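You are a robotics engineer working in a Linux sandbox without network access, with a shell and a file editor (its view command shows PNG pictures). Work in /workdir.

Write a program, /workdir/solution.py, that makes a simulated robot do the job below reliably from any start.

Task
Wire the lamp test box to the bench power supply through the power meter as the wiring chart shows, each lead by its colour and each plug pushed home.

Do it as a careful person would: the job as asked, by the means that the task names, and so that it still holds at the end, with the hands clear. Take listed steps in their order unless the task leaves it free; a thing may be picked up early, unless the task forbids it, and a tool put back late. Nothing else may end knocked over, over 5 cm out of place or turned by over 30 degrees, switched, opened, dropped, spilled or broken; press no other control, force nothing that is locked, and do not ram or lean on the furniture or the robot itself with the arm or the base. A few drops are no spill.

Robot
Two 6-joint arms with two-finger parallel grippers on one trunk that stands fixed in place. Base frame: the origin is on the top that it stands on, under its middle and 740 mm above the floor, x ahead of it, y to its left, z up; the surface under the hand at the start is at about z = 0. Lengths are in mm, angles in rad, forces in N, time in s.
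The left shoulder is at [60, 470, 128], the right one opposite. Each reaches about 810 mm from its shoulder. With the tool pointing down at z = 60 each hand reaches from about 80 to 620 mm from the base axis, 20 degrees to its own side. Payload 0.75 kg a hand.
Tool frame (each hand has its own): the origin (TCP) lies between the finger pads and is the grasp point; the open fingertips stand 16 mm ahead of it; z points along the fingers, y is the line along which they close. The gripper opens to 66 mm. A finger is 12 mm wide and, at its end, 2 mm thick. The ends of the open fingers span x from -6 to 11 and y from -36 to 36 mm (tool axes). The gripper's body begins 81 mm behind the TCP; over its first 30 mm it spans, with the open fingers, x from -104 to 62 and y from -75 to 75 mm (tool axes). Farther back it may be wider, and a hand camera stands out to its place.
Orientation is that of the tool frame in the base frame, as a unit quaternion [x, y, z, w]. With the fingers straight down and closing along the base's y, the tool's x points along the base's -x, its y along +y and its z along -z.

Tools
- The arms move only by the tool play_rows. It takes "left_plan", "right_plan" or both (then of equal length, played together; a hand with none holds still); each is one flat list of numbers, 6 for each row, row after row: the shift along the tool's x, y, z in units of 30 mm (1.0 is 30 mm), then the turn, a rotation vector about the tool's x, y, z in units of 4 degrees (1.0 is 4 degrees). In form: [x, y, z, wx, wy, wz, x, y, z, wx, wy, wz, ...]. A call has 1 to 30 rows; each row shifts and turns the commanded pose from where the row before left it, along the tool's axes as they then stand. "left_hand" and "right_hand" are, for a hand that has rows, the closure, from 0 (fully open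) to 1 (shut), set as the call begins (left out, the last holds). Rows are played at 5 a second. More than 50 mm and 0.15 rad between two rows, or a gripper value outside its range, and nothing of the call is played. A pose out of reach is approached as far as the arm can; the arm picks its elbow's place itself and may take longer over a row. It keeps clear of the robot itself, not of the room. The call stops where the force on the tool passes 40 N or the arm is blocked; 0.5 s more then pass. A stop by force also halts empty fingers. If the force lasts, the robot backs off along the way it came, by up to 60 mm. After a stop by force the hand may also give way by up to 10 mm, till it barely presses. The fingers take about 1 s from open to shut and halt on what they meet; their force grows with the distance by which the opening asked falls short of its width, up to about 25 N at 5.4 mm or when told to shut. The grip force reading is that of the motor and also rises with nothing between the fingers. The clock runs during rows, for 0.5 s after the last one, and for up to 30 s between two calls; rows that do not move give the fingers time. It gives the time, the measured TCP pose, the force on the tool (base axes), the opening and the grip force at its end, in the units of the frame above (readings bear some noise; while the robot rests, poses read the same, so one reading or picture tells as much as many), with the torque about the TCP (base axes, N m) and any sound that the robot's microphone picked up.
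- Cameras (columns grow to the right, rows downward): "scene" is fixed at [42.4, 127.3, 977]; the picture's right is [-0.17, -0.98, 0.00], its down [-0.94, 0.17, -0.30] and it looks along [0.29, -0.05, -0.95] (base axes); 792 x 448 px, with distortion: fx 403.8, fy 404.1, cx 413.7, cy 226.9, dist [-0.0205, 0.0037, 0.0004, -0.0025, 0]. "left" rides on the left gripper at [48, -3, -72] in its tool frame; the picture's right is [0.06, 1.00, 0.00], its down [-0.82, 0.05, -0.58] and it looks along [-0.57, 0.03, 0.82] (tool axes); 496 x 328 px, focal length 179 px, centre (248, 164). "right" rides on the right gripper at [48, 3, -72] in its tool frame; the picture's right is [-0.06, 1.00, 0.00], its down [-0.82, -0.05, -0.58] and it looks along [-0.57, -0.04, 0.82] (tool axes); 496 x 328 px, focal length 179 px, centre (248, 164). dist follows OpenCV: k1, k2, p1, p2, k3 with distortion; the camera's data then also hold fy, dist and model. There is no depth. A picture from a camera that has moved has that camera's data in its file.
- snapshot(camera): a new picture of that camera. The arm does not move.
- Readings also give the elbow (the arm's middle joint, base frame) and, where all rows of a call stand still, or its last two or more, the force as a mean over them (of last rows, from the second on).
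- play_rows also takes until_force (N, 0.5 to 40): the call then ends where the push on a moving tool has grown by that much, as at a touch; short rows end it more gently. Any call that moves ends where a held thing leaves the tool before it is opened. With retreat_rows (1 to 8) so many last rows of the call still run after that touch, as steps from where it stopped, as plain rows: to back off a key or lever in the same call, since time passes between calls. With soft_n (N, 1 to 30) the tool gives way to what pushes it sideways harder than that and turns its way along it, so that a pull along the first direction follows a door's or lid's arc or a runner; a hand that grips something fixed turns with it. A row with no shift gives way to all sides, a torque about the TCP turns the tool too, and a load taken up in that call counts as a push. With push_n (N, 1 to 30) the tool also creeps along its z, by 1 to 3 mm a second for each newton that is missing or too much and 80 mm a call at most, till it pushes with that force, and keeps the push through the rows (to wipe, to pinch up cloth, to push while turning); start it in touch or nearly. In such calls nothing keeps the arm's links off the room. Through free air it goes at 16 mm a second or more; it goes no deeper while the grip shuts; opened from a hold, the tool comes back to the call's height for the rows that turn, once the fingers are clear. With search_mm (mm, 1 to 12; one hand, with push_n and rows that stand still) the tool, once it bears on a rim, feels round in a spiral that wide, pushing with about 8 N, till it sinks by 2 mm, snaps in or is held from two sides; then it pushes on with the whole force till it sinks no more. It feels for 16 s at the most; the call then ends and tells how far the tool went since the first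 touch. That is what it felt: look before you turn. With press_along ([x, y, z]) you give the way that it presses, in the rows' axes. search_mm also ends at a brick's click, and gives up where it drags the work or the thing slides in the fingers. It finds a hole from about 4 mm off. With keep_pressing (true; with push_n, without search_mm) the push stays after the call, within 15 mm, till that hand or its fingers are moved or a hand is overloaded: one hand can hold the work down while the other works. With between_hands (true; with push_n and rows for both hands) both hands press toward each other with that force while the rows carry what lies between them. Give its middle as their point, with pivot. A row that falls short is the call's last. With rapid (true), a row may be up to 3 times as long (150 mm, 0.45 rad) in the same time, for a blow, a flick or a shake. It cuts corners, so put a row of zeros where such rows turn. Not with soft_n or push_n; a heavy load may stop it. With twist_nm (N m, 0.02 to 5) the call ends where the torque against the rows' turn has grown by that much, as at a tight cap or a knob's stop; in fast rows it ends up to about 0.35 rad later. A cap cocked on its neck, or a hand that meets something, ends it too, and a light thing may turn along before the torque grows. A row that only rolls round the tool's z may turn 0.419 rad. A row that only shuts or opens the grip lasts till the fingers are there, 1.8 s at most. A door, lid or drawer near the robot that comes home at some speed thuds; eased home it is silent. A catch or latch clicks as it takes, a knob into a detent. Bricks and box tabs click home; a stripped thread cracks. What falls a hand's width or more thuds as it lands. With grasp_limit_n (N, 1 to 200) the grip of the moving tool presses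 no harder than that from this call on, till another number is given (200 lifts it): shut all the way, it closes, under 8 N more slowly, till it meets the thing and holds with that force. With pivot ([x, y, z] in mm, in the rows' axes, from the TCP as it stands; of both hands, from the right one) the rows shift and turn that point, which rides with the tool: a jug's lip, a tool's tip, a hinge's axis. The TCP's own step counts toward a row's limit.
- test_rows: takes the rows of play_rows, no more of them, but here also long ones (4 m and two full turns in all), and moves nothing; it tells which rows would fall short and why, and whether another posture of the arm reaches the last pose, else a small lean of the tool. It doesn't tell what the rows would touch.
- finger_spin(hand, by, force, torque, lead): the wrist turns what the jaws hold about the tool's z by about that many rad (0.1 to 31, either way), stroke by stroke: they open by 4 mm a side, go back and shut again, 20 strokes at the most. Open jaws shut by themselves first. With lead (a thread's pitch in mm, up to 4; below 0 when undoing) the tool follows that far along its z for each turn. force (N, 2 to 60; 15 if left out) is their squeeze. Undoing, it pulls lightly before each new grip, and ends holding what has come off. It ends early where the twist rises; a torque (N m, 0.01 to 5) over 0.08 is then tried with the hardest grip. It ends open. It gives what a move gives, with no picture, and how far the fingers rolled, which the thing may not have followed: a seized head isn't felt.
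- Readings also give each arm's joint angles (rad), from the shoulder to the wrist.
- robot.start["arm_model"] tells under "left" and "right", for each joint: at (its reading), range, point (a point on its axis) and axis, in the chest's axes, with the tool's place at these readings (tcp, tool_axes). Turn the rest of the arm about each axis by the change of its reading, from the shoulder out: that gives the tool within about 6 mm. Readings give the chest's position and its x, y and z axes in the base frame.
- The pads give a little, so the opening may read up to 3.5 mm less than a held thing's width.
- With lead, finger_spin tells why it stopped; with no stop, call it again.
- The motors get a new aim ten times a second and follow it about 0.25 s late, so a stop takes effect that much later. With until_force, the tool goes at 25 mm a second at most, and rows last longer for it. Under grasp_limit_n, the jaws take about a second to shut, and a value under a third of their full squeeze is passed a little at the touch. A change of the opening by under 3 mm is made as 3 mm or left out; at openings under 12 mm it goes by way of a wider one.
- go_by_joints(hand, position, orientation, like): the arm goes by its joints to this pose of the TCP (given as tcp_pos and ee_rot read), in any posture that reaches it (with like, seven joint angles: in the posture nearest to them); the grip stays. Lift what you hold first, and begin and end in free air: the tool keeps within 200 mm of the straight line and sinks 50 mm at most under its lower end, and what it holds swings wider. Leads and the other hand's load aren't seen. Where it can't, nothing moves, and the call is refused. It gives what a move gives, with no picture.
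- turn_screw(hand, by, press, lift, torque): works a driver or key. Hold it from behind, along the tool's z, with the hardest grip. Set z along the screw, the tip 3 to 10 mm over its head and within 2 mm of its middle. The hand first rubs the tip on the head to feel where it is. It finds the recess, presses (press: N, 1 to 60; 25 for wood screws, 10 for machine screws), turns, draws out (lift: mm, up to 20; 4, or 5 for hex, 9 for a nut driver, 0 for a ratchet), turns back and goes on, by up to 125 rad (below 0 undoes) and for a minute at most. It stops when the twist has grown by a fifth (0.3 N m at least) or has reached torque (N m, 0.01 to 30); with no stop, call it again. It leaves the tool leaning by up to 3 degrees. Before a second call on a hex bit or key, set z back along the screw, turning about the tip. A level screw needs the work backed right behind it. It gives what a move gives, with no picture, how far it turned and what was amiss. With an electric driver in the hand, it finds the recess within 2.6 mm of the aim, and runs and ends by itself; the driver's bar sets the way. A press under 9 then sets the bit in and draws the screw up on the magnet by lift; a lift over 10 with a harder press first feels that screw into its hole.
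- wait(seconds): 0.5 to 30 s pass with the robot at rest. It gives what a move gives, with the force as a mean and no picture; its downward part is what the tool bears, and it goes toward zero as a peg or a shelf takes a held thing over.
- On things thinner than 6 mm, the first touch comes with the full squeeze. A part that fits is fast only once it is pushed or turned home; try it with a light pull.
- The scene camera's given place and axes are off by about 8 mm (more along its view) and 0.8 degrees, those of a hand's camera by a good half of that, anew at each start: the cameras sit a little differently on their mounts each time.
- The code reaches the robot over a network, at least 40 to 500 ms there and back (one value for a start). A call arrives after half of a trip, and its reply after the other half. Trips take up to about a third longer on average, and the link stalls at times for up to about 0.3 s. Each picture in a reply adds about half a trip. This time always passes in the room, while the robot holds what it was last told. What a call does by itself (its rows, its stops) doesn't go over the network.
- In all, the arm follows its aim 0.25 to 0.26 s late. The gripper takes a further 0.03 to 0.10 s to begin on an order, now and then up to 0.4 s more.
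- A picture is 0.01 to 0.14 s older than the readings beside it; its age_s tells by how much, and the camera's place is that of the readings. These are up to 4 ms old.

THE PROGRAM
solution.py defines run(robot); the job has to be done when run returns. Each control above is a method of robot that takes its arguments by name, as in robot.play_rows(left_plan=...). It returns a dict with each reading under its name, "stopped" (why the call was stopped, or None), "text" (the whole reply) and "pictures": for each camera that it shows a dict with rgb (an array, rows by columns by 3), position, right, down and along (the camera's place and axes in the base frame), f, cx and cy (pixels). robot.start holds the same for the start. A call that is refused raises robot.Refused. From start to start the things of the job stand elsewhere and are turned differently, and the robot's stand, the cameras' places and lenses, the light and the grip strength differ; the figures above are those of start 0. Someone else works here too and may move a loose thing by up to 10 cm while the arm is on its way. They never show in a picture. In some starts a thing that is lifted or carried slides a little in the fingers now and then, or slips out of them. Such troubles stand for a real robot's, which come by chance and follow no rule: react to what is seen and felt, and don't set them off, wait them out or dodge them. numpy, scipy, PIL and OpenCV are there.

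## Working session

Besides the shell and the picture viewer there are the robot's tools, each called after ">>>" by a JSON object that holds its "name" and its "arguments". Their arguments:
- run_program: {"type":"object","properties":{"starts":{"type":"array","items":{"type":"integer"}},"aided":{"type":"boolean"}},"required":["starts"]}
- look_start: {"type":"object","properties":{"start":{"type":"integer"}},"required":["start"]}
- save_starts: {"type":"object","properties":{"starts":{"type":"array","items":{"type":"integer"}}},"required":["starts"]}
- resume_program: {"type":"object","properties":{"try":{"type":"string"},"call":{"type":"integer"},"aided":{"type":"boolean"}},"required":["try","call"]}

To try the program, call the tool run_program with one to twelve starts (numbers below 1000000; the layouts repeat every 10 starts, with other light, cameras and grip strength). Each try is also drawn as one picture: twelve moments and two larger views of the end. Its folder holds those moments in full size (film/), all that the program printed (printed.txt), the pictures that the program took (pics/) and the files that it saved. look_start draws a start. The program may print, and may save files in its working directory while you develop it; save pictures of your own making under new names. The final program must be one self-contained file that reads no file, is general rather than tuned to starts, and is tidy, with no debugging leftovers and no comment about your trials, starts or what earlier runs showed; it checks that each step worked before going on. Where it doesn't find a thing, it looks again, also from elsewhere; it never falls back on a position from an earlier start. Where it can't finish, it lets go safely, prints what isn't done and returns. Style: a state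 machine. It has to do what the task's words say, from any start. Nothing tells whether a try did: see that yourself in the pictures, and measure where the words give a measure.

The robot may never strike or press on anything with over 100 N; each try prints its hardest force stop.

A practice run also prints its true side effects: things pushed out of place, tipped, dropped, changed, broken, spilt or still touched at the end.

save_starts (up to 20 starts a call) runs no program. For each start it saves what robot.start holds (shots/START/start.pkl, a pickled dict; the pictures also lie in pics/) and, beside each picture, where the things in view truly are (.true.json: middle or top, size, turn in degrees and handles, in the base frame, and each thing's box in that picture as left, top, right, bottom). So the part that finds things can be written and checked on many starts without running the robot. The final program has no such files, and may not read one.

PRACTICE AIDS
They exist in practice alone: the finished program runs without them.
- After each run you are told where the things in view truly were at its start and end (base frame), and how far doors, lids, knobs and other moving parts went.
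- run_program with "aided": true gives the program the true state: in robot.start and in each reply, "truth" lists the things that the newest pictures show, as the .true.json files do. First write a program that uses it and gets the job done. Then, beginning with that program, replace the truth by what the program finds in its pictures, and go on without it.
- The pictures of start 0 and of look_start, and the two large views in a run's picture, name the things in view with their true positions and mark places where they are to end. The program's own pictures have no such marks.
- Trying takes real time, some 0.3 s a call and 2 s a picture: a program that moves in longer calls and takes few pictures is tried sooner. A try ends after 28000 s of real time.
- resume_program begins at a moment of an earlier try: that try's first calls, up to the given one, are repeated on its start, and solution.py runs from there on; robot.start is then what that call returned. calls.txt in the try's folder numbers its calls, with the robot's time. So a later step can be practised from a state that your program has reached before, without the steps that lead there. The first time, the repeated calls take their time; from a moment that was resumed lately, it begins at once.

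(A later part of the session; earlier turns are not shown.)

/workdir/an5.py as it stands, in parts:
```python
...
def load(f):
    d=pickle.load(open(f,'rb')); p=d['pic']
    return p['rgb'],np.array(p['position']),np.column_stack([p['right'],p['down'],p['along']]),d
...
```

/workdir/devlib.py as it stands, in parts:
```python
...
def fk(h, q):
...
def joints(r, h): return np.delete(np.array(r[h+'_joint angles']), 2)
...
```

View /workdir/tmp/a.png

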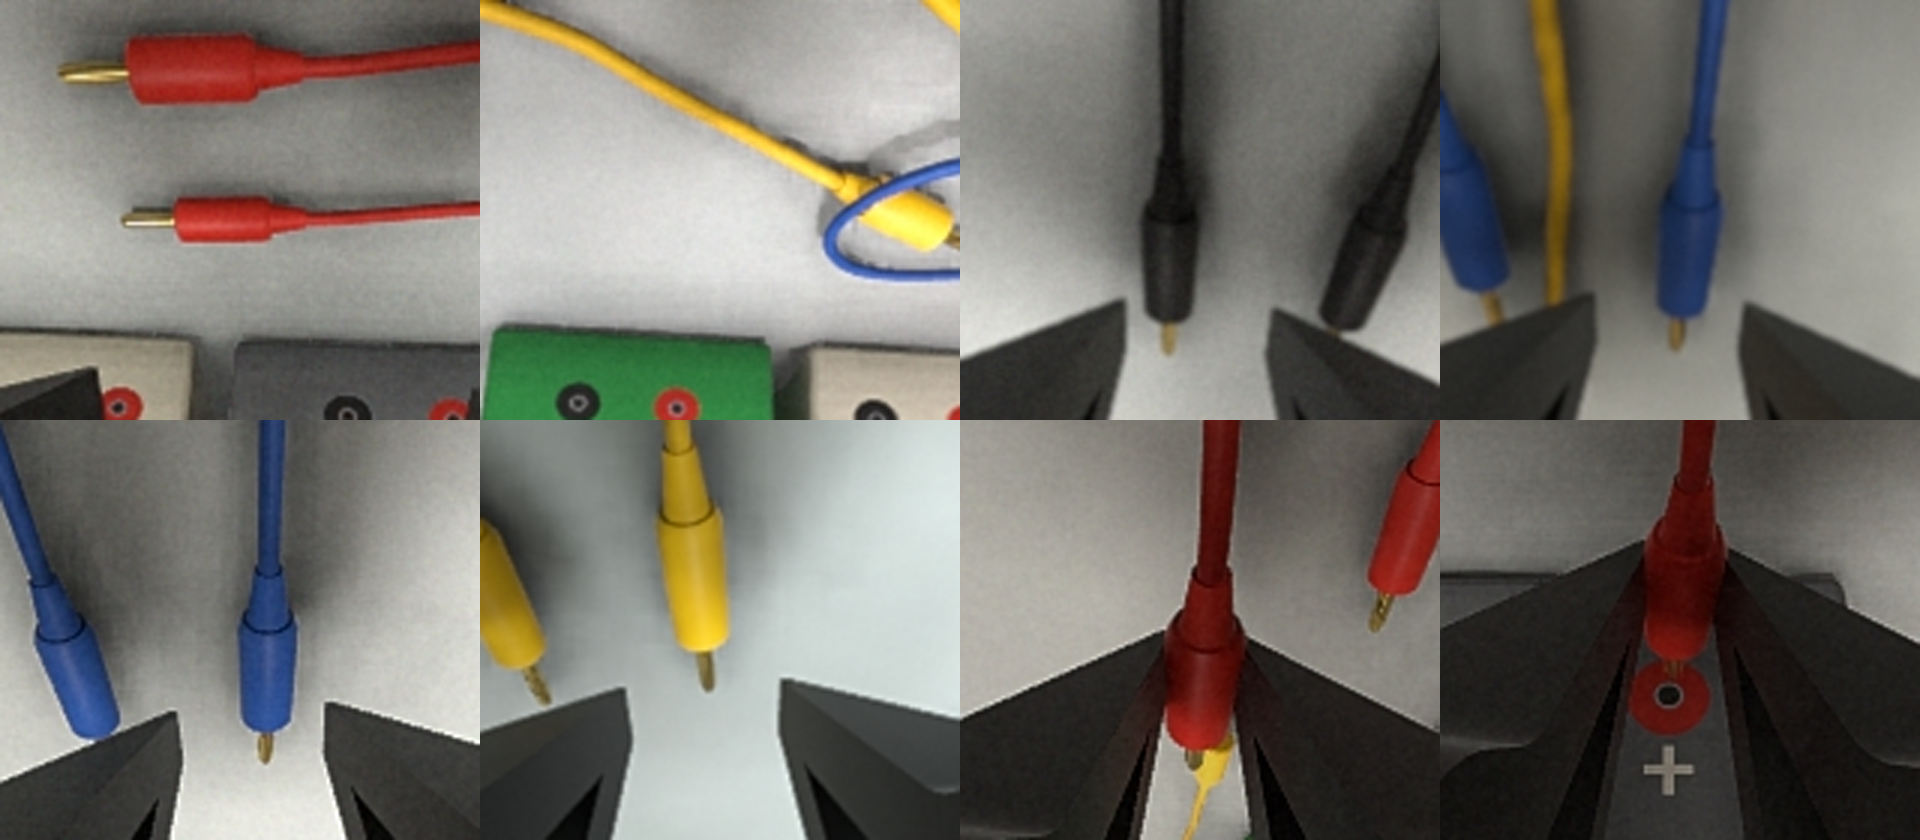

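```bash
cd /workdir && cat > an7.py <<'E'
import sys; sys.path.insert(0,'/workdir')
from devlib import *
import glob
from scipy.optimize import least_squares
# fit finger outline + per camera mount shift
def nominal(h):
    s=1 if h=='left' else -1
    al=np.array([-.5735,.035*s,.8185]); al/=np.linalg.norm(al); ri=np.array([.06*s,.998,0]); ri-=al*(al@ri); ri/=np.linalg.norm(ri)
    return np.array([48,-3.*s,-72]),np.column_stack([ri,np.cross(al,ri),al])
sets=[]
for i,(s,h) in enumerate([(s,h) for s in (1,3,4,6,9,12) for h in ('left','right')]):
    by={}
    for f in sorted(glob.glob(f'runs/011_start{s}/s*_{h}_*.pkl')):
        d=pickle.load(open(f,'rb')); w=d['r'][h+'_width']
        g=d['pic']['rgb'].astype(np.float32).mean(2); g/=np.percentile(g[:100],70)
        by.setdefault(round(w/10),[]).append((w,g))
    for k,v in by.items():
        sets.append((i,h,np.mean([a for a,b in v]),np.max([b for a,b in v],0),s))
def sdf(poly,px):
    e=np.roll(poly,-1,0)-poly; d=px[:,None]-poly
    t=np.clip((d*e).sum(-1)/(e*e).sum(-1),0,1)
    dist=np.linalg.norm(d-t[...,None]*e,axis=-1).min(1)
    cr=e[:,0]*d[...,1]-e[:,1]*d[...,0]
    ins=(cr>0).all(1)|(cr<0).all(1)
    return np.where(ins,-dist,dist)
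P0=np.array([[11.8,0,12],[11.8,2,12],[1.9,0,12],[-21.5,6.5,-52],[26,20,-41]],float)
def polys(P,h,w,t):
    c,R=nominal(h); out=[]
    for sg in (-1,1):
        Q=P+[0,w/2,0]; Q=Q*[1,sg,1]; q=(Q-c-t)@R
        uv=np.array([247.5,163.5])+179.3*q[:,:2]/q[:,2:]
        out.append(uv[[1,0,2,3,4]])
    return out
def model(P,h,w,t,px,sig):
    return 1/(1+np.exp(np.clip(np.min([sdf(p,px) for p in polys(P,h,w,t)],0)/sig,-30,30)))
T=np.zeros((12,3)); P=P0.copy()
yy,xx=np.mgrid[:328,:496]; allpx=np.stack([xx.ravel(),yy.ravel()],1).astype(float)
for sig,band,fitP in ((4,16,0),(1.5,7,0),(1.5,7,1),(.6,3,1)):
    data=[]
    for i,h,w,g,s in sets:
        sel=(np.abs(allpx[:,0]-248)<(w*1.1+70))&(allpx[:,1]>90)&(allpx[:,1]<230)
        px=allpx[sel][::3 if sig>1 else 1]
        d=np.min([sdf(p,px) for p in polys(P,h,w,T[i])],0); px=px[np.abs(d)<band]
        bg=cv2.dilate(cv2.GaussianBlur(g,(0,0),1),np.ones((9,9))); D=np.clip((np.maximum(bg,.6)-g)/(np.maximum(bg,.6)-.17),0,1)
        D=cv2.GaussianBlur(D,(0,0),sig*1.5) if sig>1 else D
        data.append((i,h,w,px,D[px[:,1].astype(int),px[:,0].astype(int)]))
    def unpackP(x):
        Q=P0.copy(); Q[0,[0,2]]=x[:2]; Q[1]=[x[0],x[2],x[1]]; Q[2,[0,2]]=x[3],x[1]; Q[3,:2]=x[4:6]; Q[4,:2]=x[6:8]; Q[[0,2],1]=x[8]; return Q
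    if not fitP:
        for k in range(12):
            T[k]=least_squares(lambda t:np.concatenate([model(P,h,w,t,px,sig)-D for i,h,w,px,D in data if i==k]),T[k],loss='soft_l1',f_scale=.2,diff_step=None,x_scale=1).x
    else:
        x0=np.r_[P[0,0],P[0,2],P[1,1],P[2,0],P[3,:2],P[4,:2],P[0,1],T.ravel()]
        def res(x): 
            Q=unpackP(x); t=x[9:].reshape(12,3)
            return np.concatenate([model(Q,h,w,t[i],px,sig)-D for i,h,w,px,D in data]+[t.mean(0)*10])
        r=least_squares(res,x0,loss='soft_l1',f_scale=.2,max_nfev=8); P=unpackP(r.x); T=r.x[9:].reshape(12,3)
        print(sig,'rms',np.sqrt(np.mean(r.fun**2)))
print(P.round(2)); print(T.round(1).reshape(6,6)); print(T.std(0))
pickle.dump({(s,h):T[i] for i,h,w,g,s in sets},open('tmp/mount.pkl','wb'))
ims=[]
for i,h,w,g,s in sets[:8]:
    im=cv2.cvtColor((np.clip(g[90:260,100:400],0,1)**.6*255).astype(np.uint8),8); im=cv2.resize(im,None,fx=1.6,fy=1.6)
    for p in polys(P,h,w,T[i]): cv2.polylines(im,[(((p-[100,90]+.5)*1.6-.5)*16).astype(np.int32)],True,(0,0,255),1,cv2.LINE_AA,4)
    ims.append(im)
cv2.imwrite('tmp/a.png',np.vstack([np.hstack(ims[:4]),np.hstack(ims[4:])]))
E
time python an7.py
```

```text
1.5 rms 0.13131443983718985
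0.6 rms 0.13480047615405083
[[  7.81   0.29  17.48]
 [  7.81   1.5   17.48]
 [ -2.03   0.29  17.48]
 [-26.81   7.   -52.  ]
 [ 19.24  28.36 -41.  ]]
[[-1.8  1.6  0.1  2.2  4.5 -1.2]
 [ 6.7 -3.5  4.  -2.5 -3.1 -3.1]
 [ 1.  -0.5  0.7  4.3 -1.   1.5]
 [-0.8  1.2  2.1  6.2  1.5 -5.8]
 [ 1.1  1.1  5.4 -2.1 -3.5 -0.1]
 [-3.4 -3.8 -2.5 -7.3  1.2  1.8]]
[3.9613801  2.54402931 2.95778248]
real	0m27.952s
user	0m29.169s
sys	0m0.518s
```

View /workdir/tmp/a.png

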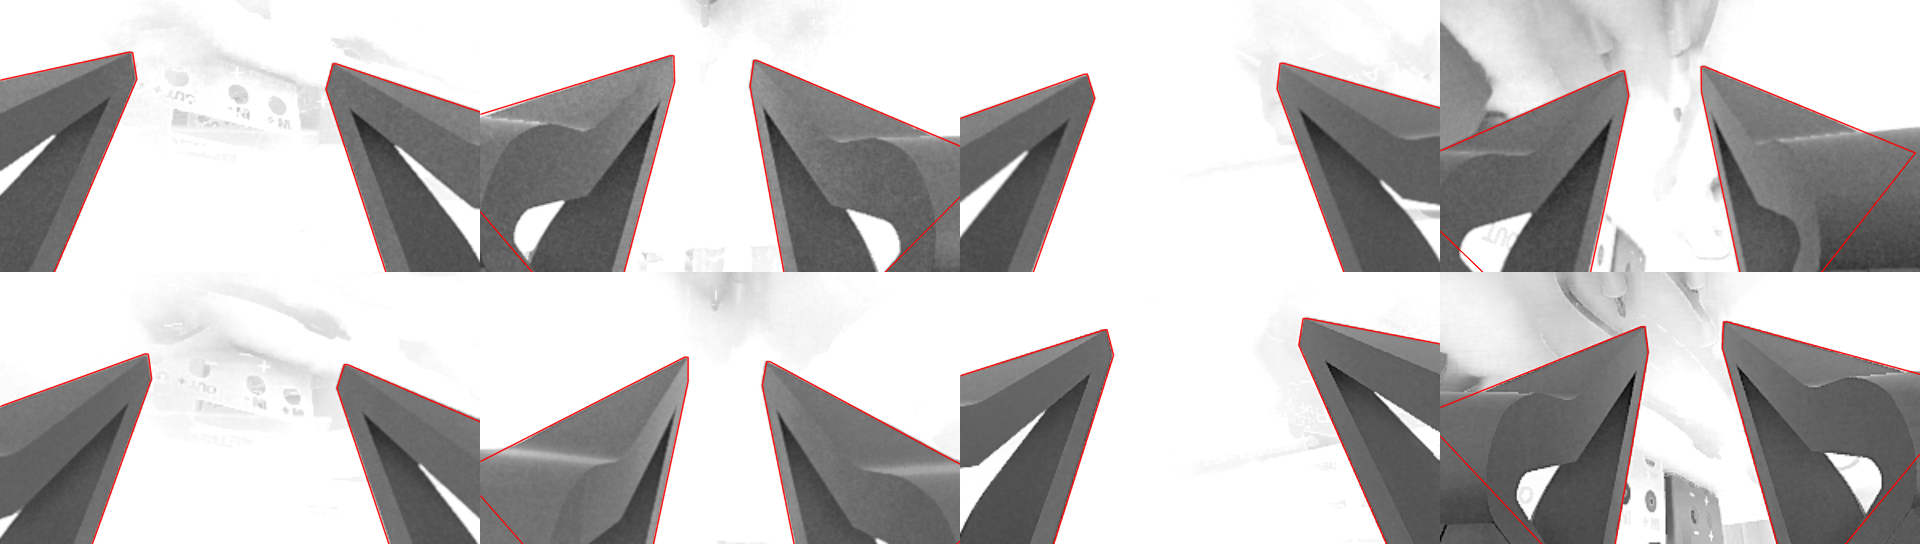

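```bash
mkdir -p /workdir/src && cd /workdir && cat > src/a_head.py <<'E'
"""Wire the lamp test box to the bench supply through the power meter, as the chart shows.

Lengths are in mm, angles in rad, forces in N. Everything is found with the two hand cameras.
"""
from dataclasses import dataclass, field

import cv2
import numpy as np
from scipy.optimize import least_squares
from scipy.spatial.transform import Rotation

UP = np.array([0.0, 0.0, 1.0])
DEG = np.pi / 180
COLOURS = ('red', 'black', 'yellow', 'blue')

# A banana plug, as pieces of cones (from, radius, to, radius) along its axis. The origin is the
# middle of its body, and the pin points toward plus.
PLUG_RADIUS = 6.0
PLUG_FRONT, PLUG_TIP = 13.0, 30.0
PLUG_SHELL = ((-12.0, 6.0, 12.0, 6.0), (-24.0, 2.6, -13.0, 4.4), (-29.0, 1.8, -24.0, 1.8))
PLUG_PIN = (PLUG_FRONT, 2.0, PLUG_TIP - 0.5, 1.8)

# The boxes: width, depth, height, and the sockets as (offset to the left, colour of the collar).
SOCKET_HEIGHT, COLLAR_RADIUS = 36.0, 9.5
BOX_SIZE = {'supply': (130, 150, 132), 'meter': (180, 150, 102), 'lamp': (120, 150, 95)}
BOX_SOCKETS = {'supply': ((21, 'red'), (-21, 'black')),
               'meter': ((66, 'red'), (26, 'black'), (-26, 'red'), (-66, 'black')),
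               'lamp': ((21, 'red'), (-21, 'black'))}

# Outline of one finger as its camera sees it (tool axes, y from the pad's face).
FINGER_OUTLINE = np.array([[18.8, 28.4, -42.5], [7.4, 1.5, 16.0], [7.4, 0.3, 16.0],
                           [-2.4, 0.3, 16.0], [-27.2, 7.0, -53.5]])


# ---------------------------------------------------------------------------------- geometry

def unit(vector):
    return vector / np.linalg.norm(vector)


def level(heading):
    """The horizontal unit vector of a heading."""
    return np.array([np.cos(heading), np.sin(heading), 0.0])


def heading_of(vector):
    return np.arctan2(vector[1], vector[0])


def wrap(angle):
    return (angle + np.pi) % (2 * np.pi) - np.pi


def turn(rotation_vector):
    return cv2.Rodrigues(np.asarray(rotation_vector, float))[0]


def turn_between(axes_from, axes_to):
    """The rotation vector, in the first axes, that carries them into the second."""
    return Rotation.from_matrix(axes_from.T @ axes_to).as_rotvec()


def rot_y(angle):
    c, s = np.cos(angle), np.sin(angle)
    return np.array([[c, 0, s], [0, 1, 0], [-s, 0, c]])


def rot_z(angle):
    c, s = np.cos(angle), np.sin(angle)
    return np.array([[c, -s, 0], [s, c, 0], [0, 0, 1]])


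def tool_axes(heading, tilt, lean=0.0):
    """Fingers down, tilted toward the heading and rolled about it (plus: the wrist to the right)."""
    return rot_z(heading) @ turn([lean, 0, 0]) @ rot_y(np.pi - tilt)


@dataclass
class Box:
    """A box on the bench: the middle of its front face's foot, and the way plugs go in."""
    name: str
    foot: np.ndarray
    heading: float

    def point(self, inward, left, height):
        return self.foot + rot_z(self.heading) @ [inward, left, height]

    def socket(self, index):
        return self.point(0, BOX_SOCKETS[self.name][index][0], SOCKET_HEIGHT)


@dataclass
class Plug:
    """A plug: the middle of its body, the way its pin points, and how well it matched."""
    colour: str
    middle: np.ndarray
    axis: np.ndarray
    match: float = 0.0

    @property
    def tip(self):
        return self.middle + PLUG_TIP * self.axis

E
cat > src/b_vision.py <<'E'

# ------------------------------------------------------------------------------------ vision

def sample(image, pixels):
    """Bilinear samples of a float image; NaN outside it."""
    flat = np.nan_to_num(pixels.reshape(-1, 2), nan=-9).clip(-9, 9999).astype(np.float32)
    padded = np.pad(flat, ((0, 1024 - len(flat) % 1024), (0, 0))).reshape(-1, 1024, 2)
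    values = cv2.remap(image, padded, None, cv2.INTER_LINEAR, borderValue=(np.nan,) * 4)
    return values.reshape(-1, *image.shape[2:])[:len(flat)].reshape(pixels.shape[:-1] + image.shape[2:])


def outside_distance(points, pixels):
    """How far pixels lie outside the convex hull of some picture points (below 0: inside)."""
    hull = cv2.convexHull(points.astype(np.float32), returnPoints=False).ravel()
    corners = points[hull]
    edges = np.roll(corners, -1, 0) - corners
    normals = edges[:, ::-1] * [1, -1] / (np.linalg.norm(edges, axis=1, keepdims=True) + 1e-9)
    return (pixels @ normals.T - (corners * normals).sum(1)).max(1)


def coverage(distance, blur):
    return 0.5 - 0.5 * np.tanh(distance / blur)


def pixels_near(points, margin, shape):
    """The whole pixels within a margin of the hull of some picture points."""
    low = np.clip(points.min(0) - margin, 0, shape[1::-1]).astype(int)
    high = np.clip(points.max(0) + margin + 1, 0, shape[1::-1]).astype(int)
    grid = np.stack(np.meshgrid(np.arange(low[0], high[0]), np.arange(low[1], high[1])), -1).reshape(-1, 2)
    return grid[outside_distance(points, grid) < margin]


class View:
    """A hand camera's picture, with the camera's place and the share of each colour per pixel."""

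    def __init__(self, picture, arm, joints, opening):
        self.arm, self.joints, self.opening = arm, joints, opening
        self.rgb = picture['rgb'].astype(np.float32)
        self.focal = picture['f']
        self.centre = np.array([picture['cx'], picture['cy']]) - 0.5
        self.place()
        self.paint()

    def place(self):
        """Take the camera's place from the arm's present calibration."""
        self.position, self.axes = self.arm.camera(self.joints)

    def project(self, points):
        local = (points - self.position) @ self.axes
        return self.centre + self.focal * local[..., :2] / np.maximum(local[..., 2:], 1.0)

    def rays(self, pixels):
        flat = (pixels - self.centre) / self.focal
        return np.concatenate([flat, np.ones_like(flat[..., :1])], -1) @ self.axes.T

    def on_level(self, pixels, height):
        rays = self.rays(pixels)
        return self.position + rays * (self.position[2] - height) / np.maximum(-rays[..., 2:], 1e-3)

    def scale_at(self, point):
        """Pixels per mm at a point."""
        return self.focal / max((point - self.position) @ self.axes[:, 2], 1.0)

    def finger_outlines(self, mount):
        outlines = []
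        for side in (-1, 1):
            local = ((FINGER_OUTLINE + [0, self.opening / 2, 0]) * [1, side, 1] - mount) @ self.arm.mount_axes
            outlines.append(self.centre + self.focal * local[:, :2] / local[:, 2:])
        return outlines

    def paint(self):
        hidden = np.zeros(self.rgb.shape[:2], np.uint8)
        for side, outline in zip((-1, 1), self.finger_outlines(self.arm.mount)):
            shoulder = 0.62 * outline[0] + 0.38 * outline[1]
            foot = 2 * outline[4] - outline[3]
            shape = [shoulder, *outline[1:], foot, foot + [900 * side, 0], shoulder + [900 * side, 0]]
            cv2.fillPoly(hidden, [np.rint(shape).astype(np.int32)], 1)
        margin = 3 if self.arm.mount_known else 21
        self.free = cv2.dilate(hidden, np.ones((margin, margin), np.uint8)) == 0
        shades = self.rgb[self.free]
        plain = shades[(shades.min(1) > 0.7 * shades.max(1)) & (shades.max(1) < 250)]
        plain = plain[plain.sum(1) >= np.median(plain.sum(1))]
        self.white = np.median(plain, 0)
        self.balanced = self.rgb / self.white
        red, green, blue = cv2.split(self.balanced)
        self.light = np.maximum(np.maximum(red, green), blue)
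        top = self.light + 0.04
        shares = {'red': ((red - green) / top - 0.25 * (green - blue).clip(0) * 2 / top - 0.04) / 0.62,
                  'yellow': ((green - blue) / top - 0.04) / 0.58,
                  'blue': ((blue - red) / top - 0.04) / 0.62}
        ground = cv2.morphologyEx(cv2.GaussianBlur(self.light, (0, 0), 1), cv2.MORPH_CLOSE, np.ones((37, 37)))
        grey = 1 - np.clip(2.5 * (self.light - self.balanced.min(2)) / top - 0.5, 0, 1)
        shares['black'] = grey * (0.8 - self.light / (ground + 0.02)) / 0.5
        self.share = {name: np.where(self.free, share.clip(0, 1), np.nan).astype(np.float32)
                      for name, share in shares.items()}

    def at(self, image, points):
        return sample(image, self.project(points))


def fit_mount(views):
    """Where the camera sits on the hand, from the outline of the open fingers."""
    light = np.max([view.light for view in views], 0)
    ground = np.maximum(cv2.dilate(cv2.GaussianBlur(light, (0, 0), 1), np.ones((9, 9))), 0.6)
    dark = np.clip((ground - light) / (ground - 0.17), 0, 1)
    view = views[0]
    mount = view.arm.mount
    tips = np.vstack([outline[1:4] for outline in view.finger_outlines(mount)])
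    region = pixels_near(tips, 60, light.shape)

    def distance(place, pixels):
        return np.min([outside_distance(outline, pixels) for outline in view.finger_outlines(place)], 0)

    for blur, band in ((8.0, 18), (3.0, 7), (1.2, 3)):
        pixels = region[np.abs(distance(mount, region)) < band]
        seen = (cv2.GaussianBlur(dark, (0, 0), 0.75 * blur) if blur > 2 else dark)[pixels[:, 1], pixels[:, 0]]
        fit = least_squares(lambda place: coverage(distance(place, pixels), blur) - seen, mount,
                            loss='soft_l1', f_scale=0.2, diff_step=1e-3, max_nfev=20)
        mount = fit.x
    return mount, float(np.mean(np.abs(fit.fun)))


def cone_points(plug, cone):
    """The two rims of a piece of a plug."""
    across = unit(np.cross(plug.axis, UP + [0.01, 0.02, 0]))
    angles = np.linspace(0, 2 * np.pi, 16, endpoint=False)[:, None]
    circle = np.cos(angles) * across + np.sin(angles) * np.cross(plug.axis, across)
    return plug.middle + np.vstack([cone[0] * plug.axis + cone[1] * circle, cone[2] * plug.axis + cone[3] * circle])


def plug_silhouette(view, plug, pixels, blur):
    """How much of each pixel the plug's shell covers, and how much its bare pin."""
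    shell = np.min([outside_distance(view.project(cone_points(plug, cone)), pixels) for cone in PLUG_SHELL], 0)
    pin = outside_distance(view.project(cone_points(plug, PLUG_PIN)), pixels)
    shell = coverage(shell, blur)
    return shell, coverage(pin, blur) * (1 - shell)


def fit_plug(view, plug_at, count, spread):
    """Lay a plug's silhouette over the picture. plug_at makes a plug from count numbers near 0,
    each expected within its spread."""
    numbers = np.zeros(count)
    for blur in (2.0, 1.0):
        plug = plug_at(numbers)
        scale = view.scale_at(plug.middle)
        outline = view.project(cone_points(plug, (-27, 5.0, PLUG_TIP + 3, 5.0)))
        pixels = pixels_near(outline, 3 * scale + 2, view.light.shape)
        pixels = pixels[view.free[pixels[:, 1], pixels[:, 0]]]
        if len(pixels) < 60:
            return plug
        shares = {name: view.share[name][pixels[:, 1], pixels[:, 0]] for name in COLOURS}
        own, brass = shares[plug.colour], shares['yellow']
        others = [name for name in COLOURS if name not in (plug.colour, 'black')]
        weight = 1 - np.max([shares[name] for name in others], 0)

        def misfit(values):
            shell, pin = plug_silhouette(view, plug_at(values), pixels, blur)
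            if plug.colour == 'yellow':
                errors = [(shell + BRASS * pin - own) * weight]
            else:
                errors = [(shell - own) * weight * (1 - pin), BRASS * pin - np.minimum(brass, BRASS)]
            return np.concatenate(errors + [values / spread])

        numbers = solve(misfit, numbers, 0.05 * np.ones(count), 8, robust=0.35)
    plug = plug_at(numbers)
    shell, pin = plug_silhouette(view, plug, pixels, 1.0)
    own = np.maximum(own - pin, 0)
    overlap = (np.minimum(shell, own) * weight).sum() / ((np.maximum(shell, own) * weight).sum() + 1e-6)
    pin_seen = (pin * np.minimum(brass / BRASS, 1)).sum() / (pin.sum() + 2)
    plug.match = overlap + 0.2 * pin_seen
    return plug


def solve(errors_of, start, steps, rounds, robust=1e9):
    """Damped Gauss-Newton; errors beyond the robust size count less."""
    def cost(errors):
        return np.log1p((errors / robust) ** 2).sum()

    values, damping = np.array(start, float), 1e-3
    errors = errors_of(values)
    for _ in range(rounds):
        slopes = np.array([(errors_of(values + shift) - errors) / step for step, shift in zip(steps, np.diag(steps))])
        weighted = slopes / (1 + (errors / robust) ** 2)
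        normal = weighted @ slopes.T
        for _ in range(5):
            change = -np.linalg.solve(normal + np.diag(damping * np.diag(normal) + 1e-9), weighted @ errors)
            trial = errors_of(values + change)
            if cost(trial) <= cost(errors):
                values, errors, damping = values + change, trial, damping / 4
                break
            damping = 8 * damping + 0.05
        if np.all(np.abs(change) < steps):
            break
    return values


BRASS = 0.55


def fit_lying_plug(view, guess, free_height=False):
    heading = heading_of(guess.axis)

    def plug_at(values):
        axis = level(heading + values[2] * DEG)
        middle = guess.middle + [values[0], values[1], 0]
        if free_height:
            middle = middle + values[3] * unit(view.position - guess.middle)
        return Plug(guess.colour, middle, axis)

    return fit_plug(view, plug_at, 3 + free_height, np.array([15.0, 15.0, 40.0, 8.0])[:3 + free_height])


def find_plugs(view, colour, on_bench):
    """The plugs of one colour that lie on the bench, the best match first."""
    xs, ys = np.arange(90, 470, 1.5), np.arange(-400, 560, 1.5)
    ground = np.stack(np.broadcast_arrays(xs[:, None], ys, PLUG_RADIUS), -1)
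    near = np.linalg.norm(ground - view.position, axis=-1) < min(420, 2.6 * view.position[2])
    share = np.nan_to_num(view.at(view.share[colour], ground)) * (near & on_bench(ground))
    thick = cv2.GaussianBlur(share.astype(np.float32), (0, 0), 2.4)
    count, labels, stats, _ = cv2.connectedComponentsWithStats((thick > 0.56).astype(np.uint8))
    plugs = []
    for label in range(1, count):
        if not 12 < stats[label, cv2.CC_STAT_AREA] < 900:
            continue
        for guess in plug_guesses(view, colour, ground[labels == label]):
            plugs.append(fit_lying_plug(view, guess))
    kept = []
    for plug in sorted(plugs, key=lambda plug: -plug.match):
        whole = not np.isnan(view.at(view.share[colour], np.array([plug.middle + s * plug.axis for s in (-16, 0, 20)]))).any()
        if whole and plug.match > 0.6 and all(np.linalg.norm(plug.middle - other.middle) > 11 for other in kept):
            kept.append(plug)
    return kept


def plug_guesses(view, colour, spots):
    """Ways in which a plug could lie on a thick patch of its colour, each both ways round."""
    inside = [(s, t) for s in (-10, -5, 0, 5, 10) for t in (-4, 0, 4)]
    outside = [(s, t) for s in (-10, -5, 0, 5, 10) for t in (-10, 10)] + [(s, t) for s in (-20, 20) for t in (-6, 6)]
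    pattern = np.array(inside + outside, float)
    signs = np.r_[np.full(len(inside), 1 / len(inside)), np.full(len(outside), -0.6 / len(outside))]
    headings = np.arange(0, np.pi, 7.5 * DEG)
    offsets = np.array([np.outer(pattern[:, 0], level(h)) + np.outer(pattern[:, 1], level(h + np.pi / 2)) for h in headings])
    scores = np.nan_to_num(view.at(view.share[colour], spots[:, None, None] + offsets)) @ signs
    guesses = []
    while len(guesses) < 4 and scores.max() > 0.45:
        spot, heading = np.unravel_index(scores.argmax(), scores.shape)
        axis = level(headings[heading])
        guesses += [Plug(colour, spots[spot], axis), Plug(colour, spots[spot], -axis)]
        away = spots - spots[spot]
        scores[(np.abs(away @ axis) < 22) & (np.abs(away @ np.cross(UP, axis)) < 10)] = 0
    return guesses


def collar_score(view, centres, heading, colour, upper_half=False):
    """From 0 to 1, how plainly a collar of this colour stands at each centre; NaN where unseen."""
    angles = np.linspace(0, np.pi, 8) if upper_half else np.linspace(0, 2 * np.pi, 12, endpoint=False)
    circle = np.outer(np.cos(angles), level(heading + np.pi / 2)) + np.outer(np.sin(angles), UP)
    image = view.share['red'] if colour == 'red' else np.where(view.free, view.light, np.nan).astype(np.float32)
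    inner, outer = (view.at(image, centres[..., None, :] + radius * circle) for radius in (7.2, 12.0))
    contrast = (inner - outer) / 0.6 if colour == 'red' else (1 - inner / (outer + 0.01)) / 0.35
    seen = np.isfinite(contrast).mean(-1)
    return np.where(seen > 0.6, np.nan_to_num(contrast).clip(-0.5, 1).mean(-1) / (seen + 1e-6), np.nan)


def face_kind(view, box):
    """Which box a front face belongs to, by its colour."""
    spots = np.array([box.point(0, offset + side, height) for offset, _ in BOX_SOCKETS[box.name]
                      for side in (-16, 16) for height in (26, 36, 44)])
    pixels = view.project(spots)
    shades = sample(view.balanced, pixels)[np.isfinite(sample(view.share['red'], pixels))]
    if len(shades) < 4:
        return None
    red, green, blue = np.median(shades, 0)
    if green > 1.35 * red:
        return 'lamp'
    return 'meter' if red > 1.05 * blue and green > 0.33 else 'supply' if green < 0.6 else None


def find_boxes(view, filled=()):
    """The boxes whose sockets show in a picture. filled lists the sockets that hold a plug."""
    step = 2.0
    xs, ys = np.arange(280, 530, step), np.arange(-340, 520, step)
    grid = np.stack(np.broadcast_arrays(xs[:, None], ys, SOCKET_HEIGHT), -1)
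    wanted = (np.linalg.norm(grid - view.position, axis=-1) < 380) & np.isfinite(view.at(view.share['red'], grid))
    maps = {}
    for colour in ('red', 'black'):
        for half in {False, bool(filled)}:
            scores = np.full(wanted.shape, np.nan, np.float32)
            scores[wanted] = np.fmax(*[collar_score(view, grid[wanted], h * DEG, colour, half) for h in (-15, 15)])
            maps[colour, half] = np.where(np.isnan(scores), np.nan, cv2.dilate(np.nan_to_num(scores), np.ones((3, 3))))
    boxes = []
    for name, sockets in BOX_SOCKETS.items():
        trials = []
        for heading in np.arange(-45, 46, 3) * DEG:
            layers = []
            for index, (offset, colour) in enumerate(sockets):
                shift = np.rint(-offset * level(heading + np.pi / 2)[:2] / step).astype(int)
                layers.append(np.roll(maps[colour, (name, index) in filled], shift, (0, 1)))
            seen = np.isfinite(layers).sum(0)
            total = np.nansum(layers, 0) / np.maximum(seen, 1) + 0.03 * seen
            total[(seen < min(3, len(sockets))) | (np.fmin.reduce(layers) < 0.55)] = 0
            for _ in range(3):
                i, j = np.unravel_index(total.argmax(), total.shape)
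                if total[i, j] > 0.72:
                    trials.append((total[i, j] - 0.02 * abs(heading), Box(name, grid[i, j] * [1, 1, 0], heading)))
                total[:, max(j - 12, 0):j + 13] = 0
        trials.sort(key=lambda trial: -trial[0])
        boxes += [box for box in [next((box for _, box in trials if face_kind(view, box) == name), None)] if box]
    return boxes


def fit_collar(view, guess, heading, hidden=None):
    """The middle of a socket from its collar's outer edge, and the edge's contrast over the misfit.
    hidden tells, for some pixels, which of them something else covers."""
    inward, left = level(heading), level(heading + np.pi / 2)
    sight = unit(guess - view.position)
    across = unit(np.cross(sight, UP))
    frame = np.array([across, np.cross(across, sight), sight])
    scale = view.scale_at(guess)
    angles = np.linspace(0, 2 * np.pi, 16, endpoint=False)
    circle = np.outer(np.cos(angles), left) + np.outer(np.sin(angles), UP)

    def radii(values, rays):
        centre = guess + values @ frame
        hits = view.position + rays * ((centre - view.position) @ inward / (rays @ inward))[:, None]
        return np.linalg.norm(hits - centre, axis=1)

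    values, quality = np.zeros(3), 0.0
    for blur in (1.6, 1.0):
        pixels = pixels_near(view.project(guess + values @ frame + 13.5 * circle), 1, view.light.shape)
        radius = radii(values, view.rays(pixels))
        usable = (radius > 5.5) & (radius < 13.5) & view.free[pixels[:, 1], pixels[:, 0]]
        if hidden:
            usable &= ~hidden(pixels)
        if usable.sum() < 0.3 * len(pixels) or usable.sum() < 25:
            return guess, 0.0
        pixels = pixels[usable]
        rays, shades = view.rays(pixels), view.balanced[pixels[:, 1], pixels[:, 0]]
        slope = (pixels - pixels.mean(0)) / (10 * scale)

        def misfit(trial):
            nonlocal quality
            inside = coverage((radii(trial, rays) - COLLAR_RADIUS) * scale, blur)[:, None]
            terms = np.hstack([inside, 1 - inside, (1 - inside) * slope])
            colours = np.linalg.lstsq(terms, shades, rcond=None)[0]
            errors = (terms @ colours - shades) / (np.linalg.norm(colours[0] - colours[1]) + 0.01)
            quality = 1 / np.sqrt(3 * np.mean(errors ** 2))
            return np.r_[errors.ravel(), trial[2] / 60]

        values = solve(misfit, values, np.array([0.02, 0.02, 0.1]), 10, robust=0.25)
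    misfit(values)
    return guess + values @ frame, quality

E
cat > t1.py <<'E'
import sys; sys.path.insert(0,'/workdir')
import pickle,glob,time
for f in ('a_head','b_vision'): exec(open(f'/workdir/src/{f}.py').read())
import devlib as dl
class FakeArm:
    def __init__(s,h):
        s.name=h; sg=1 if h=='left' else -1
        al=unit(np.array([-.5735,.035*sg,.8185])); ri=np.array([.06*sg,.998,0]); ri=unit(ri-al*(al@ri))
        s.mount=np.array([48,-3.*sg,-72]); s.mount_axes=np.column_stack([ri,np.cross(al,ri),al]); s.mount_known=False
        s.dq=np.zeros(6)
    def camera(s,q):
        p,R,_=dl.fk(s.name,q+s.dq); return p+R@s.mount,R@s.mount_axes
def truth(s):
    T=pickle.load(open(f'/workdir/runs/011_start{s}/things.pkl','rb')).values()
    B={}
    for t in T:
        n={'bench power supply':'supply','power meter':'meter','lamp test box':'lamp'}.get(t['name'])
        if n:
            h=wrap((t['yaw']+90)*DEG); B[n]=Box(n,np.array([*t['centre'][:2],0])-level(h)*(69.5 if n=='supply' else 75),h)
    return B,[(t['name'].split()[0],np.array(t['centre'])) for t in T if 'plug' in t['name']]
def views(s,h):
    arm=FakeArm(h); V=[]
    for f in sorted(glob.glob(f'/workdir/runs/011_start{s}/s*_{h}_*.pkl')):
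        d=pickle.load(open(f,'rb')); v=View(d['pic'],arm,dl.joints(d['r'],h),d['r'][h+'_width']); v.tag=f.split('/')[-1][:-4]; v.r=d['r']; V.append(v)
    arm.mount,e=fit_mount([v for v in V if 'top' in v.tag]); arm.mount_known=True; arm.err=e
    for v in V: v.place(); v.paint()
    return arm,V
if __name__=='__main__':
    M=pickle.load(open('tmp/mount.pkl','rb')); OUT={}
    for s in (1,3,4,6,9,12):
        B,P=truth(s)
        for h in ('left','right'):
            t0=time.time(); arm,V=views(s,h)
            print(s,h,'mount',(arm.mount-FakeArm(h).mount-M[s,h]).round(1),round(arm.err,2),end=' | ')
            def on_bench(g):
                ok=np.ones(g.shape[:-1],bool)
                for b in B.values():
                    l=(g-b.foot)@rot_z(b.heading); ok&=~((l[...,0]>-5)&(np.abs(l[...,1])<BOX_SIZE[b.name][0]/2+25))
                return ok
            obs=[]; nb=npl=0; bad=[]
            for v in V:
                o=dict(tag=v.tag,q=v.joints,sock=[],plug=[],r=v.r)
                for b in find_boxes(v) if 'pre' not in v.tag else []:
                    nb+=1
                    if np.linalg.norm(b.foot-B[b.name].foot)>35: bad.append((v.tag,b))
                    for i,(off,col) in enumerate(BOX_SOCKETS[b.name]):
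                        c,q=fit_collar(v,b.socket(i),b.heading)
                        if q>3: o['sock'].append((b.name,i,v.project(c),(c-v.position)@v.axes,q,B[b.name].socket(i)))
                for col in COLOURS:
                    for p in find_plugs(v,col,on_bench):
                        npl+=1; c=min((c for n,c in P if n==col),key=lambda c:np.linalg.norm(c-p.middle))
                        d=np.linalg.norm(c-p.middle); way=p.axis[1]*(1 if col in('yellow','blue') else -1)
                        if d>28 or way<0: bad.append((v.tag,col,p.middle.round(),round(way,1),round(p.match,2)))
                        else: o['plug'].append((col,v.project(p.middle),p.axis,p.match,c))
                obs.append(o)
            print('boxes',nb,'plugs',npl,'match',np.percentile([p[3] for o in obs for p in o['plug']],[0,10,50]).round(2),'%.1fs'%((time.time()-t0)/len(V)),bad)
            OUT[s,h]=(arm.mount,obs)
    pickle.dump(OUT,open('tmp/obs.pkl','wb'))
E
time python t1.py
```

```text
1 left mount [-0.4  0.  -1.6] 0.1 | boxes 14 plugs 75 match [0.65 0.84 0.92] 0.9s [('s001_left_top', 'red', array([308., 269.,   6.]), np.float64(-1.0), np.float64(0.65)), ('s002_left_top', 'yellow', array([324.,  40.,   6.]), np.float64(-1.0), np.float64(0.89)), ('s002_left_top', 'yellow', array([364.,  38.,   6.]), np.float64(-1.0), np.float64(0.84)), ('s003_left_top', 'yellow', array([323.,  39.,   6.]), np.float64(-1.0), np.float64(0.8)), ('s003_left_top', 'yellow', array([ 426., -104.,    6.]), np.float64(-1.0), np.float64(0.64)), ('s006_left_box', 'blue', array([305., 159.,   6.]), np.float64(-0.9), np.float64(0.88)), ('s010_left_pre', 'black', array([266., 236.,   6.]), np.float64(-1.0), np.float64(0.62)), ('s011_left_pre', 'black', array([267., 226.,   6.]), np.float64(-1.0), np.float64(0.63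)), ('s013_left_pre', 'blue', array([345., 146.,   6.]), np.float64(-0.9), np.float64(0.72)), ('s014_left_pre', 'red', array([347., 271.,   6.]), np.float64(-1.0), np.float64(0.65)), ('s014_left_pre', 'blue', array([343., 145.,   6.]), np.float64(-0.9), np.float64(0.75))]
1 right mount [-0.3 -0.1 -1.6] 0.08 | boxes 3 plugs 27 match [0.76 0.81 0.93] 0.8s [('s017_right_top', 'yellow', array([313.,  71.,   6.]), np.float64(1.0), np.float64(0.92)), ('s018_right_top', 'red', array([301., 293.,   6.]), np.float64(1.0), np.float64(0.97)), ('s018_right_top', 'black', array([214., 253.,   6.]), np.float64(1.0), np.float64(0.97)), ('s018_right_top', 'black', array([257., 254.,   6.]), np.float64(1.0), np.float64(0.9)), ('s018_right_top', 'black', array([ 286., -310.,    6.]), np.float64(0.9), np.float64(0.65)), ('s019_right_box', 'red', array([300., 289.,   6.]), np.float64(1.0), np.float64(0.89)), ('s019_right_box', 'black', array([256., 250.,   6.]), np.float64(1.0), np.float64(0.88)), ('s020_right_box', 'black', array([ 359., -278.,    6.]), np.float64(-0.3), np.float64(0.61)), ('s020_right_box', 'yellow', array([397.,  39.,   6.]), np.float64(-0.9), np.float64(0.6)), ('s021_right_box', 'black', array([ 289., -323.,    6.]), np.float64(0.9), np.float64(0.62)), ('s021_right_box', 'yellow', array([407.,  52.,   6.]), np.float64(0.5), np.float64(0.62)), ('s022_right_box', 'yellow', array([321.,  73.,   6.]), np.float64(1.0), np.float64(0.89))]
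3 left mount [-0.3 -0.  -1.5] 0.09 | boxes 12 plugs 72 match [0.61 0.78 0.88] 0.8s [('s001_left_top', 'yellow', array([289.,  80.,   6.]), np.float64(-0.9), np.float64(0.83)), ('s002_left_top', 'yellow', array([290.,  74.,   6.]), np.float64(-0.9), np.float64(0.83)), ('s003_left_top', 'black', array([233., 216.,   6.]), np.float64(-1.0), np.float64(0.66)), ('s003_left_top', 'yellow', array([292.,  81.,   6.]), np.float64(-0.9), np.float64(0.8)), ('s005_left_top', 'red', array([308., 336.,   6.]), np.float64(1.0), np.float64(0.94)), ('s006_left_box', 'blue', array([360., 226.,   6.]), np.float64(-1.0), np.float64(0.81)), ('s007_left_box', 'red', array([303., 336.,   6.]), np.float64(1.0), np.float64(0.93)), ('s007_left_box', 'red', array([345., 331.,   6.]), np.float64(1.0), np.float64(0.89)), ('s008_left_box', 'yellow', array([297.,  89.,   6.]), np.float64(-0.9), np.float64(0.82)), ('s011_left_pre', 'blue', array([344., 205.,   6.]), np.float64(-1.0), np.float64(0.71))]
3 right mount [-0.5  0.  -1.4] 0.13 | boxes 2 plugs 18 match [0.8  0.82 0.86] 0.5s [('s016_right_top', 'blue', array([ 409., -309.,    6.]), np.float64(0.5), np.float64(0.65)), ('s017_right_top', 'yellow', array([301.,  59.,   6.]), np.float64(-0.9), np.float64(0.86)), ('s019_right_box', 'yellow', array([296.,  78.,   6.]), np.float64(-0.9), np.float64(0.91)), ('s019_right_box', 'yellow', array([336.,  67.,   6.]), np.float64(-0.9), np.float64(0.83)), ('s020_right_box', 'black', array([ 377., -316.,    6.]), np.float64(0.3), np.float64(0.68)), ('s022_right_box', 'yellow', array([286.,  66.,   6.]), np.float64(-0.9), np.float64(0.85)), ('s022_right_box', 'yellow', array([322.,  55.,   6.]), np.float64(-0.9), np.float64(0.67))]
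4 left mount [-0.4 -0.  -1.7] 0.06 | boxes 11 plugs 45 match [0.61 0.78 0.89] 0.7s [('s001_left_top', 'red', array([274., 183.,   6.]), np.float64(-0.9), np.float64(0.75)), ('s004_left_top', 'yellow', array([303., -64.,   6.]), np.float64(-0.9), np.float64(0.9)), ('s006_left_box', 'yellow', array([ 410., -176.,    6.]), np.float64(-0.8), np.float64(0.62)), ('s008_left_box', 'red', array([304., 215.,   6.]), np.float64(-0.9), np.float64(0.68))]
4 right mount [-0.5  0.  -1.5] 0.13 | boxes 11 plugs 48 match [0.6  0.82 0.93] 1.0s [('s014_right_top', 'black', array([226., 106.,   6.]), np.float64(0.9), np.float64(0.87)), ('s016_right_top', 'red', array([308., 229.,   6.]), np.float64(-0.9), np.float64(0.75)), ('s017_right_box', 'red', array([278., 218.,   6.]), np.float64(0.9), np.float64(0.93)), ('s017_right_box', 'red', array([316., 237.,   6.]), np.float64(0.9), np.float64(0.9)), ('s018_right_box', 'yellow', array([ 414., -172.,    6.]), np.float64(-0.5), np.float64(0.63)), ('s019_right_box', 'yellow', array([295., -39.,   6.]), np.float64(-0.9), np.float64(0.95)), ('s020_right_box', 'black', array([229., 131.,   6.]), np.float64(0.9), np.float64(0.81)), ('s023_right_pre', 'black', array([256., 137.,   6.]), np.float64(0.9), np.float64(0.82)), ('s023_right_pre', 'black', array([216., 118.,   6.]), np.float64(0.9), np.float64(0.76)), ('s023_right_pre', 'yellow', array([343., -23.,   6.]), np.float64(-0.9), np.float64(0.75)), ('s024_right_pre', 'blue', array([182., -61.,   6.]), np.float64(-0.9), np.float64(0.65))]
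6 left mount [-0.3  0.  -1.8] 0.05 | boxes 12 plugs 63 match [0.62 0.8  0.89] 0.8s [('s002_left_top', 'yellow', array([315., 187.,   6.]), np.float64(-1.0), np.float64(0.76)), ('s002_left_top', 'yellow', array([354., 180.,   6.]), np.float64(-1.0), np.float64(0.75)), ('s005_left_top', 'blue', array([277.,  96.,   6.]), np.float64(-1.0), np.float64(0.68)), ('s011_left_pre', 'black', array([222., 206.,   6.]), np.float64(-1.0), np.float64(0.65)), ('s012_left_pre', 'blue', array([317.,  79.,   6.]), np.float64(-1.0), np.float64(0.64)), ('s014_left_pre', 'red', array([301., 298.,   6.]), np.float64(-0.8), np.float64(0.66)), ('s014_left_pre', 'black', array([188., 226.,   6.]), np.float64(-1.0), np.float64(0.67)), ('s015_left_pre', 'red', array([340., 310.,   6.]), np.float64(-0.8), np.float64(0.73))]
6 right mount [-0.2  0.  -1.8] 0.1 | boxes 2 plugs 23 match [0.76 0.77 0.79] 0.6s [('s016_right_top', 'blue', array([277.,  69.,   6.]), np.float64(1.0), np.float64(0.71)), ('s017_right_top', 'yellow', array([322., 149.,   6.]), np.float64(-1.0), np.float64(0.83)), ('s017_right_top', 'yellow', array([359., 139.,   6.]), np.float64(-1.0), np.float64(0.76)), ('s017_right_top', 'blue', array([282.,  71.,   6.]), np.float64(1.0), np.float64(0.8)), ('s017_right_top', 'blue', array([321.,  65.,   6.]), np.float64(1.0), np.float64(0.74)), ('s019_right_box', 'red', array([313., 257.,   6.]), np.float64(0.8), np.float64(0.74)), ('s019_right_box', 'yellow', array([322., 160.,   6.]), np.float64(-1.0), np.float64(0.75)), ('s020_right_box', 'black', array([ 375., -338.,    6.]), np.float64(0.3), np.float64(0.65)), ('s021_right_box', 'black', array([ 303., -394.,    6.]), np.float64(0.9), np.float64(0.66)), ('s022_right_box', 'blue', array([280.,  61.,   6.]), np.float64(1.0), np.float64(0.63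)), ('s022_right_box', 'blue', array([318.,  57.,   6.]), np.float64(1.0), np.float64(0.61)), ('s023_right_pre', 'red', array([305., 257.,   6.]), np.float64(0.9), np.float64(0.68)), ('s024_right_pre', 'black', array([306.,  73.,   6.]), np.float64(-1.0), np.float64(0.69))]
9 left mount [-0.5 -0.  -1.4] 0.11 | boxes 12 plugs 53 match [0.69 0.77 0.89] 0.8s [('s006_left_box', 'yellow', array([359., -41.,   6.]), np.float64(-1.0), np.float64(0.7)), ('s007_left_box', 'red', array([309.,  83.,   6.]), np.float64(-0.9), np.float64(0.75)), ('s009_left_box', Box(name='meter', foot=array([410., 122.,   0.]), heading=np.float64(0.15707963267948966)))]
9 right mount [-0.3 -0.1 -1.7] 0.11 | boxes 6 plugs 46 match [0.63 0.86 0.93] 0.8s [('s017_right_box', 'yellow', array([361., -21.,   6.]), np.float64(-1.0), np.float64(0.8)), ('s018_right_box', 'red', array([355.,  99.,   6.]), np.float64(1.0), np.float64(0.93)), ('s020_right_box', 'yellow', array([361.,  -6.,   6.]), np.float64(-1.0), np.float64(0.87)), ('s022_right_pre', 'blue', array([233.,   6.,   6.]), np.float64(-1.0), np.float64(0.72)), ('s024_right_pre', 'yellow', array([354., -15.,   6.]), np.float64(-1.0), np.float64(0.91))]
12 left mount [-0.4  0.  -1.5] 0.09 | boxes 12 plugs 50 match [0.71 0.82 0.92] 0.7s [('s003_left_top', 'yellow', array([369., -19.,   6.]), np.float64(-1.0), np.float64(0.8)), ('s006_left_box', 'yellow', array([364., -40.,   6.]), np.float64(-1.0), np.float64(0.71)), ('s006_left_box', 'yellow', array([ 432., -210.,    6.]), np.float64(0.9), np.float64(0.62)), ('s008_left_box', 'blue', array([ 229., -141.,    6.]), np.float64(1.0), np.float64(0.82)), ('s009_left_box', Box(name='meter', foot=array([428.,  18.,   0.]), heading=np.float64(0.0))), ('s011_left_pre', 'black', array([244.,  69.,   6.]), np.float64(-1.0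), np.float64(0.62)), ('s013_left_pre', 'red', array([362., 218.,   6.]), np.float64(-0.9), np.float64(0.64))]
12 right mount [-0.3  0.1 -1.6] 0.1 | boxes 8 plugs 37 match [0.64 0.79 0.9 ] 0.5s [('s014_right_top', 'black', array([218.,  39.,   6.]), np.float64(1.0), np.float64(0.77)), ('s014_right_top', 'black', array([254.,  37.,   6.]), np.float64(1.0), np.float64(0.73)), ('s015_right_top', 'red', array([368., 155.,   6.]), np.float64(0.9), np.float64(0.79)), ('s015_right_top', 'black', array([263.,  36.,   6.]), np.float64(1.0), np.float64(0.84)), ('s015_right_top', 'yellow', array([370., -41.,   6.]), np.float64(-1.0), np.float64(0.8)), ('s015_right_top', 'yellow', array([331., -43.,   6.]), np.float64(-1.0), np.float64(0.79)), ('s018_right_box', 'yellow', array([333., -25.,   6.]), np.float64(-1.0), np.float64(0.78)), ('s018_right_box', 'yellow', array([376., -22.,   6.]), np.float64(-1.0), np.float64(0.75)), ('s020_right_box', 'black', array([248.,  38.,   6.]), np.float64(1.0), np.float64(0.75)), ('s020_right_box', 'yellow', array([320., -34.,   6.]), np.float64(-1.0), np.float64(0.81)), ('s021_right_pre', 'black', array([205.,  41.,   6.]), np.float64(1.0), np.float64(0.66)), ('s023_right_pre', 'red', array([354., 170.,   6.]), np.float64(0.9), np.float64(0.63)), ('s023_right_pre', 'red', array([322., 183.,   6.]), np.float64(0.9), np.float64(0.61)), ('s023_right_pre', 'yellow', array([321., -25.,   6.]), np.float64(-1.0), np.float64(0.93)), ('s024_right_pre', 'yellow', array([320., -26.,   6.]), np.float64(-1.0), np.float64(0.9))]
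real	1m49.213s
user	1m51.651s
sys	0m1.295s
```

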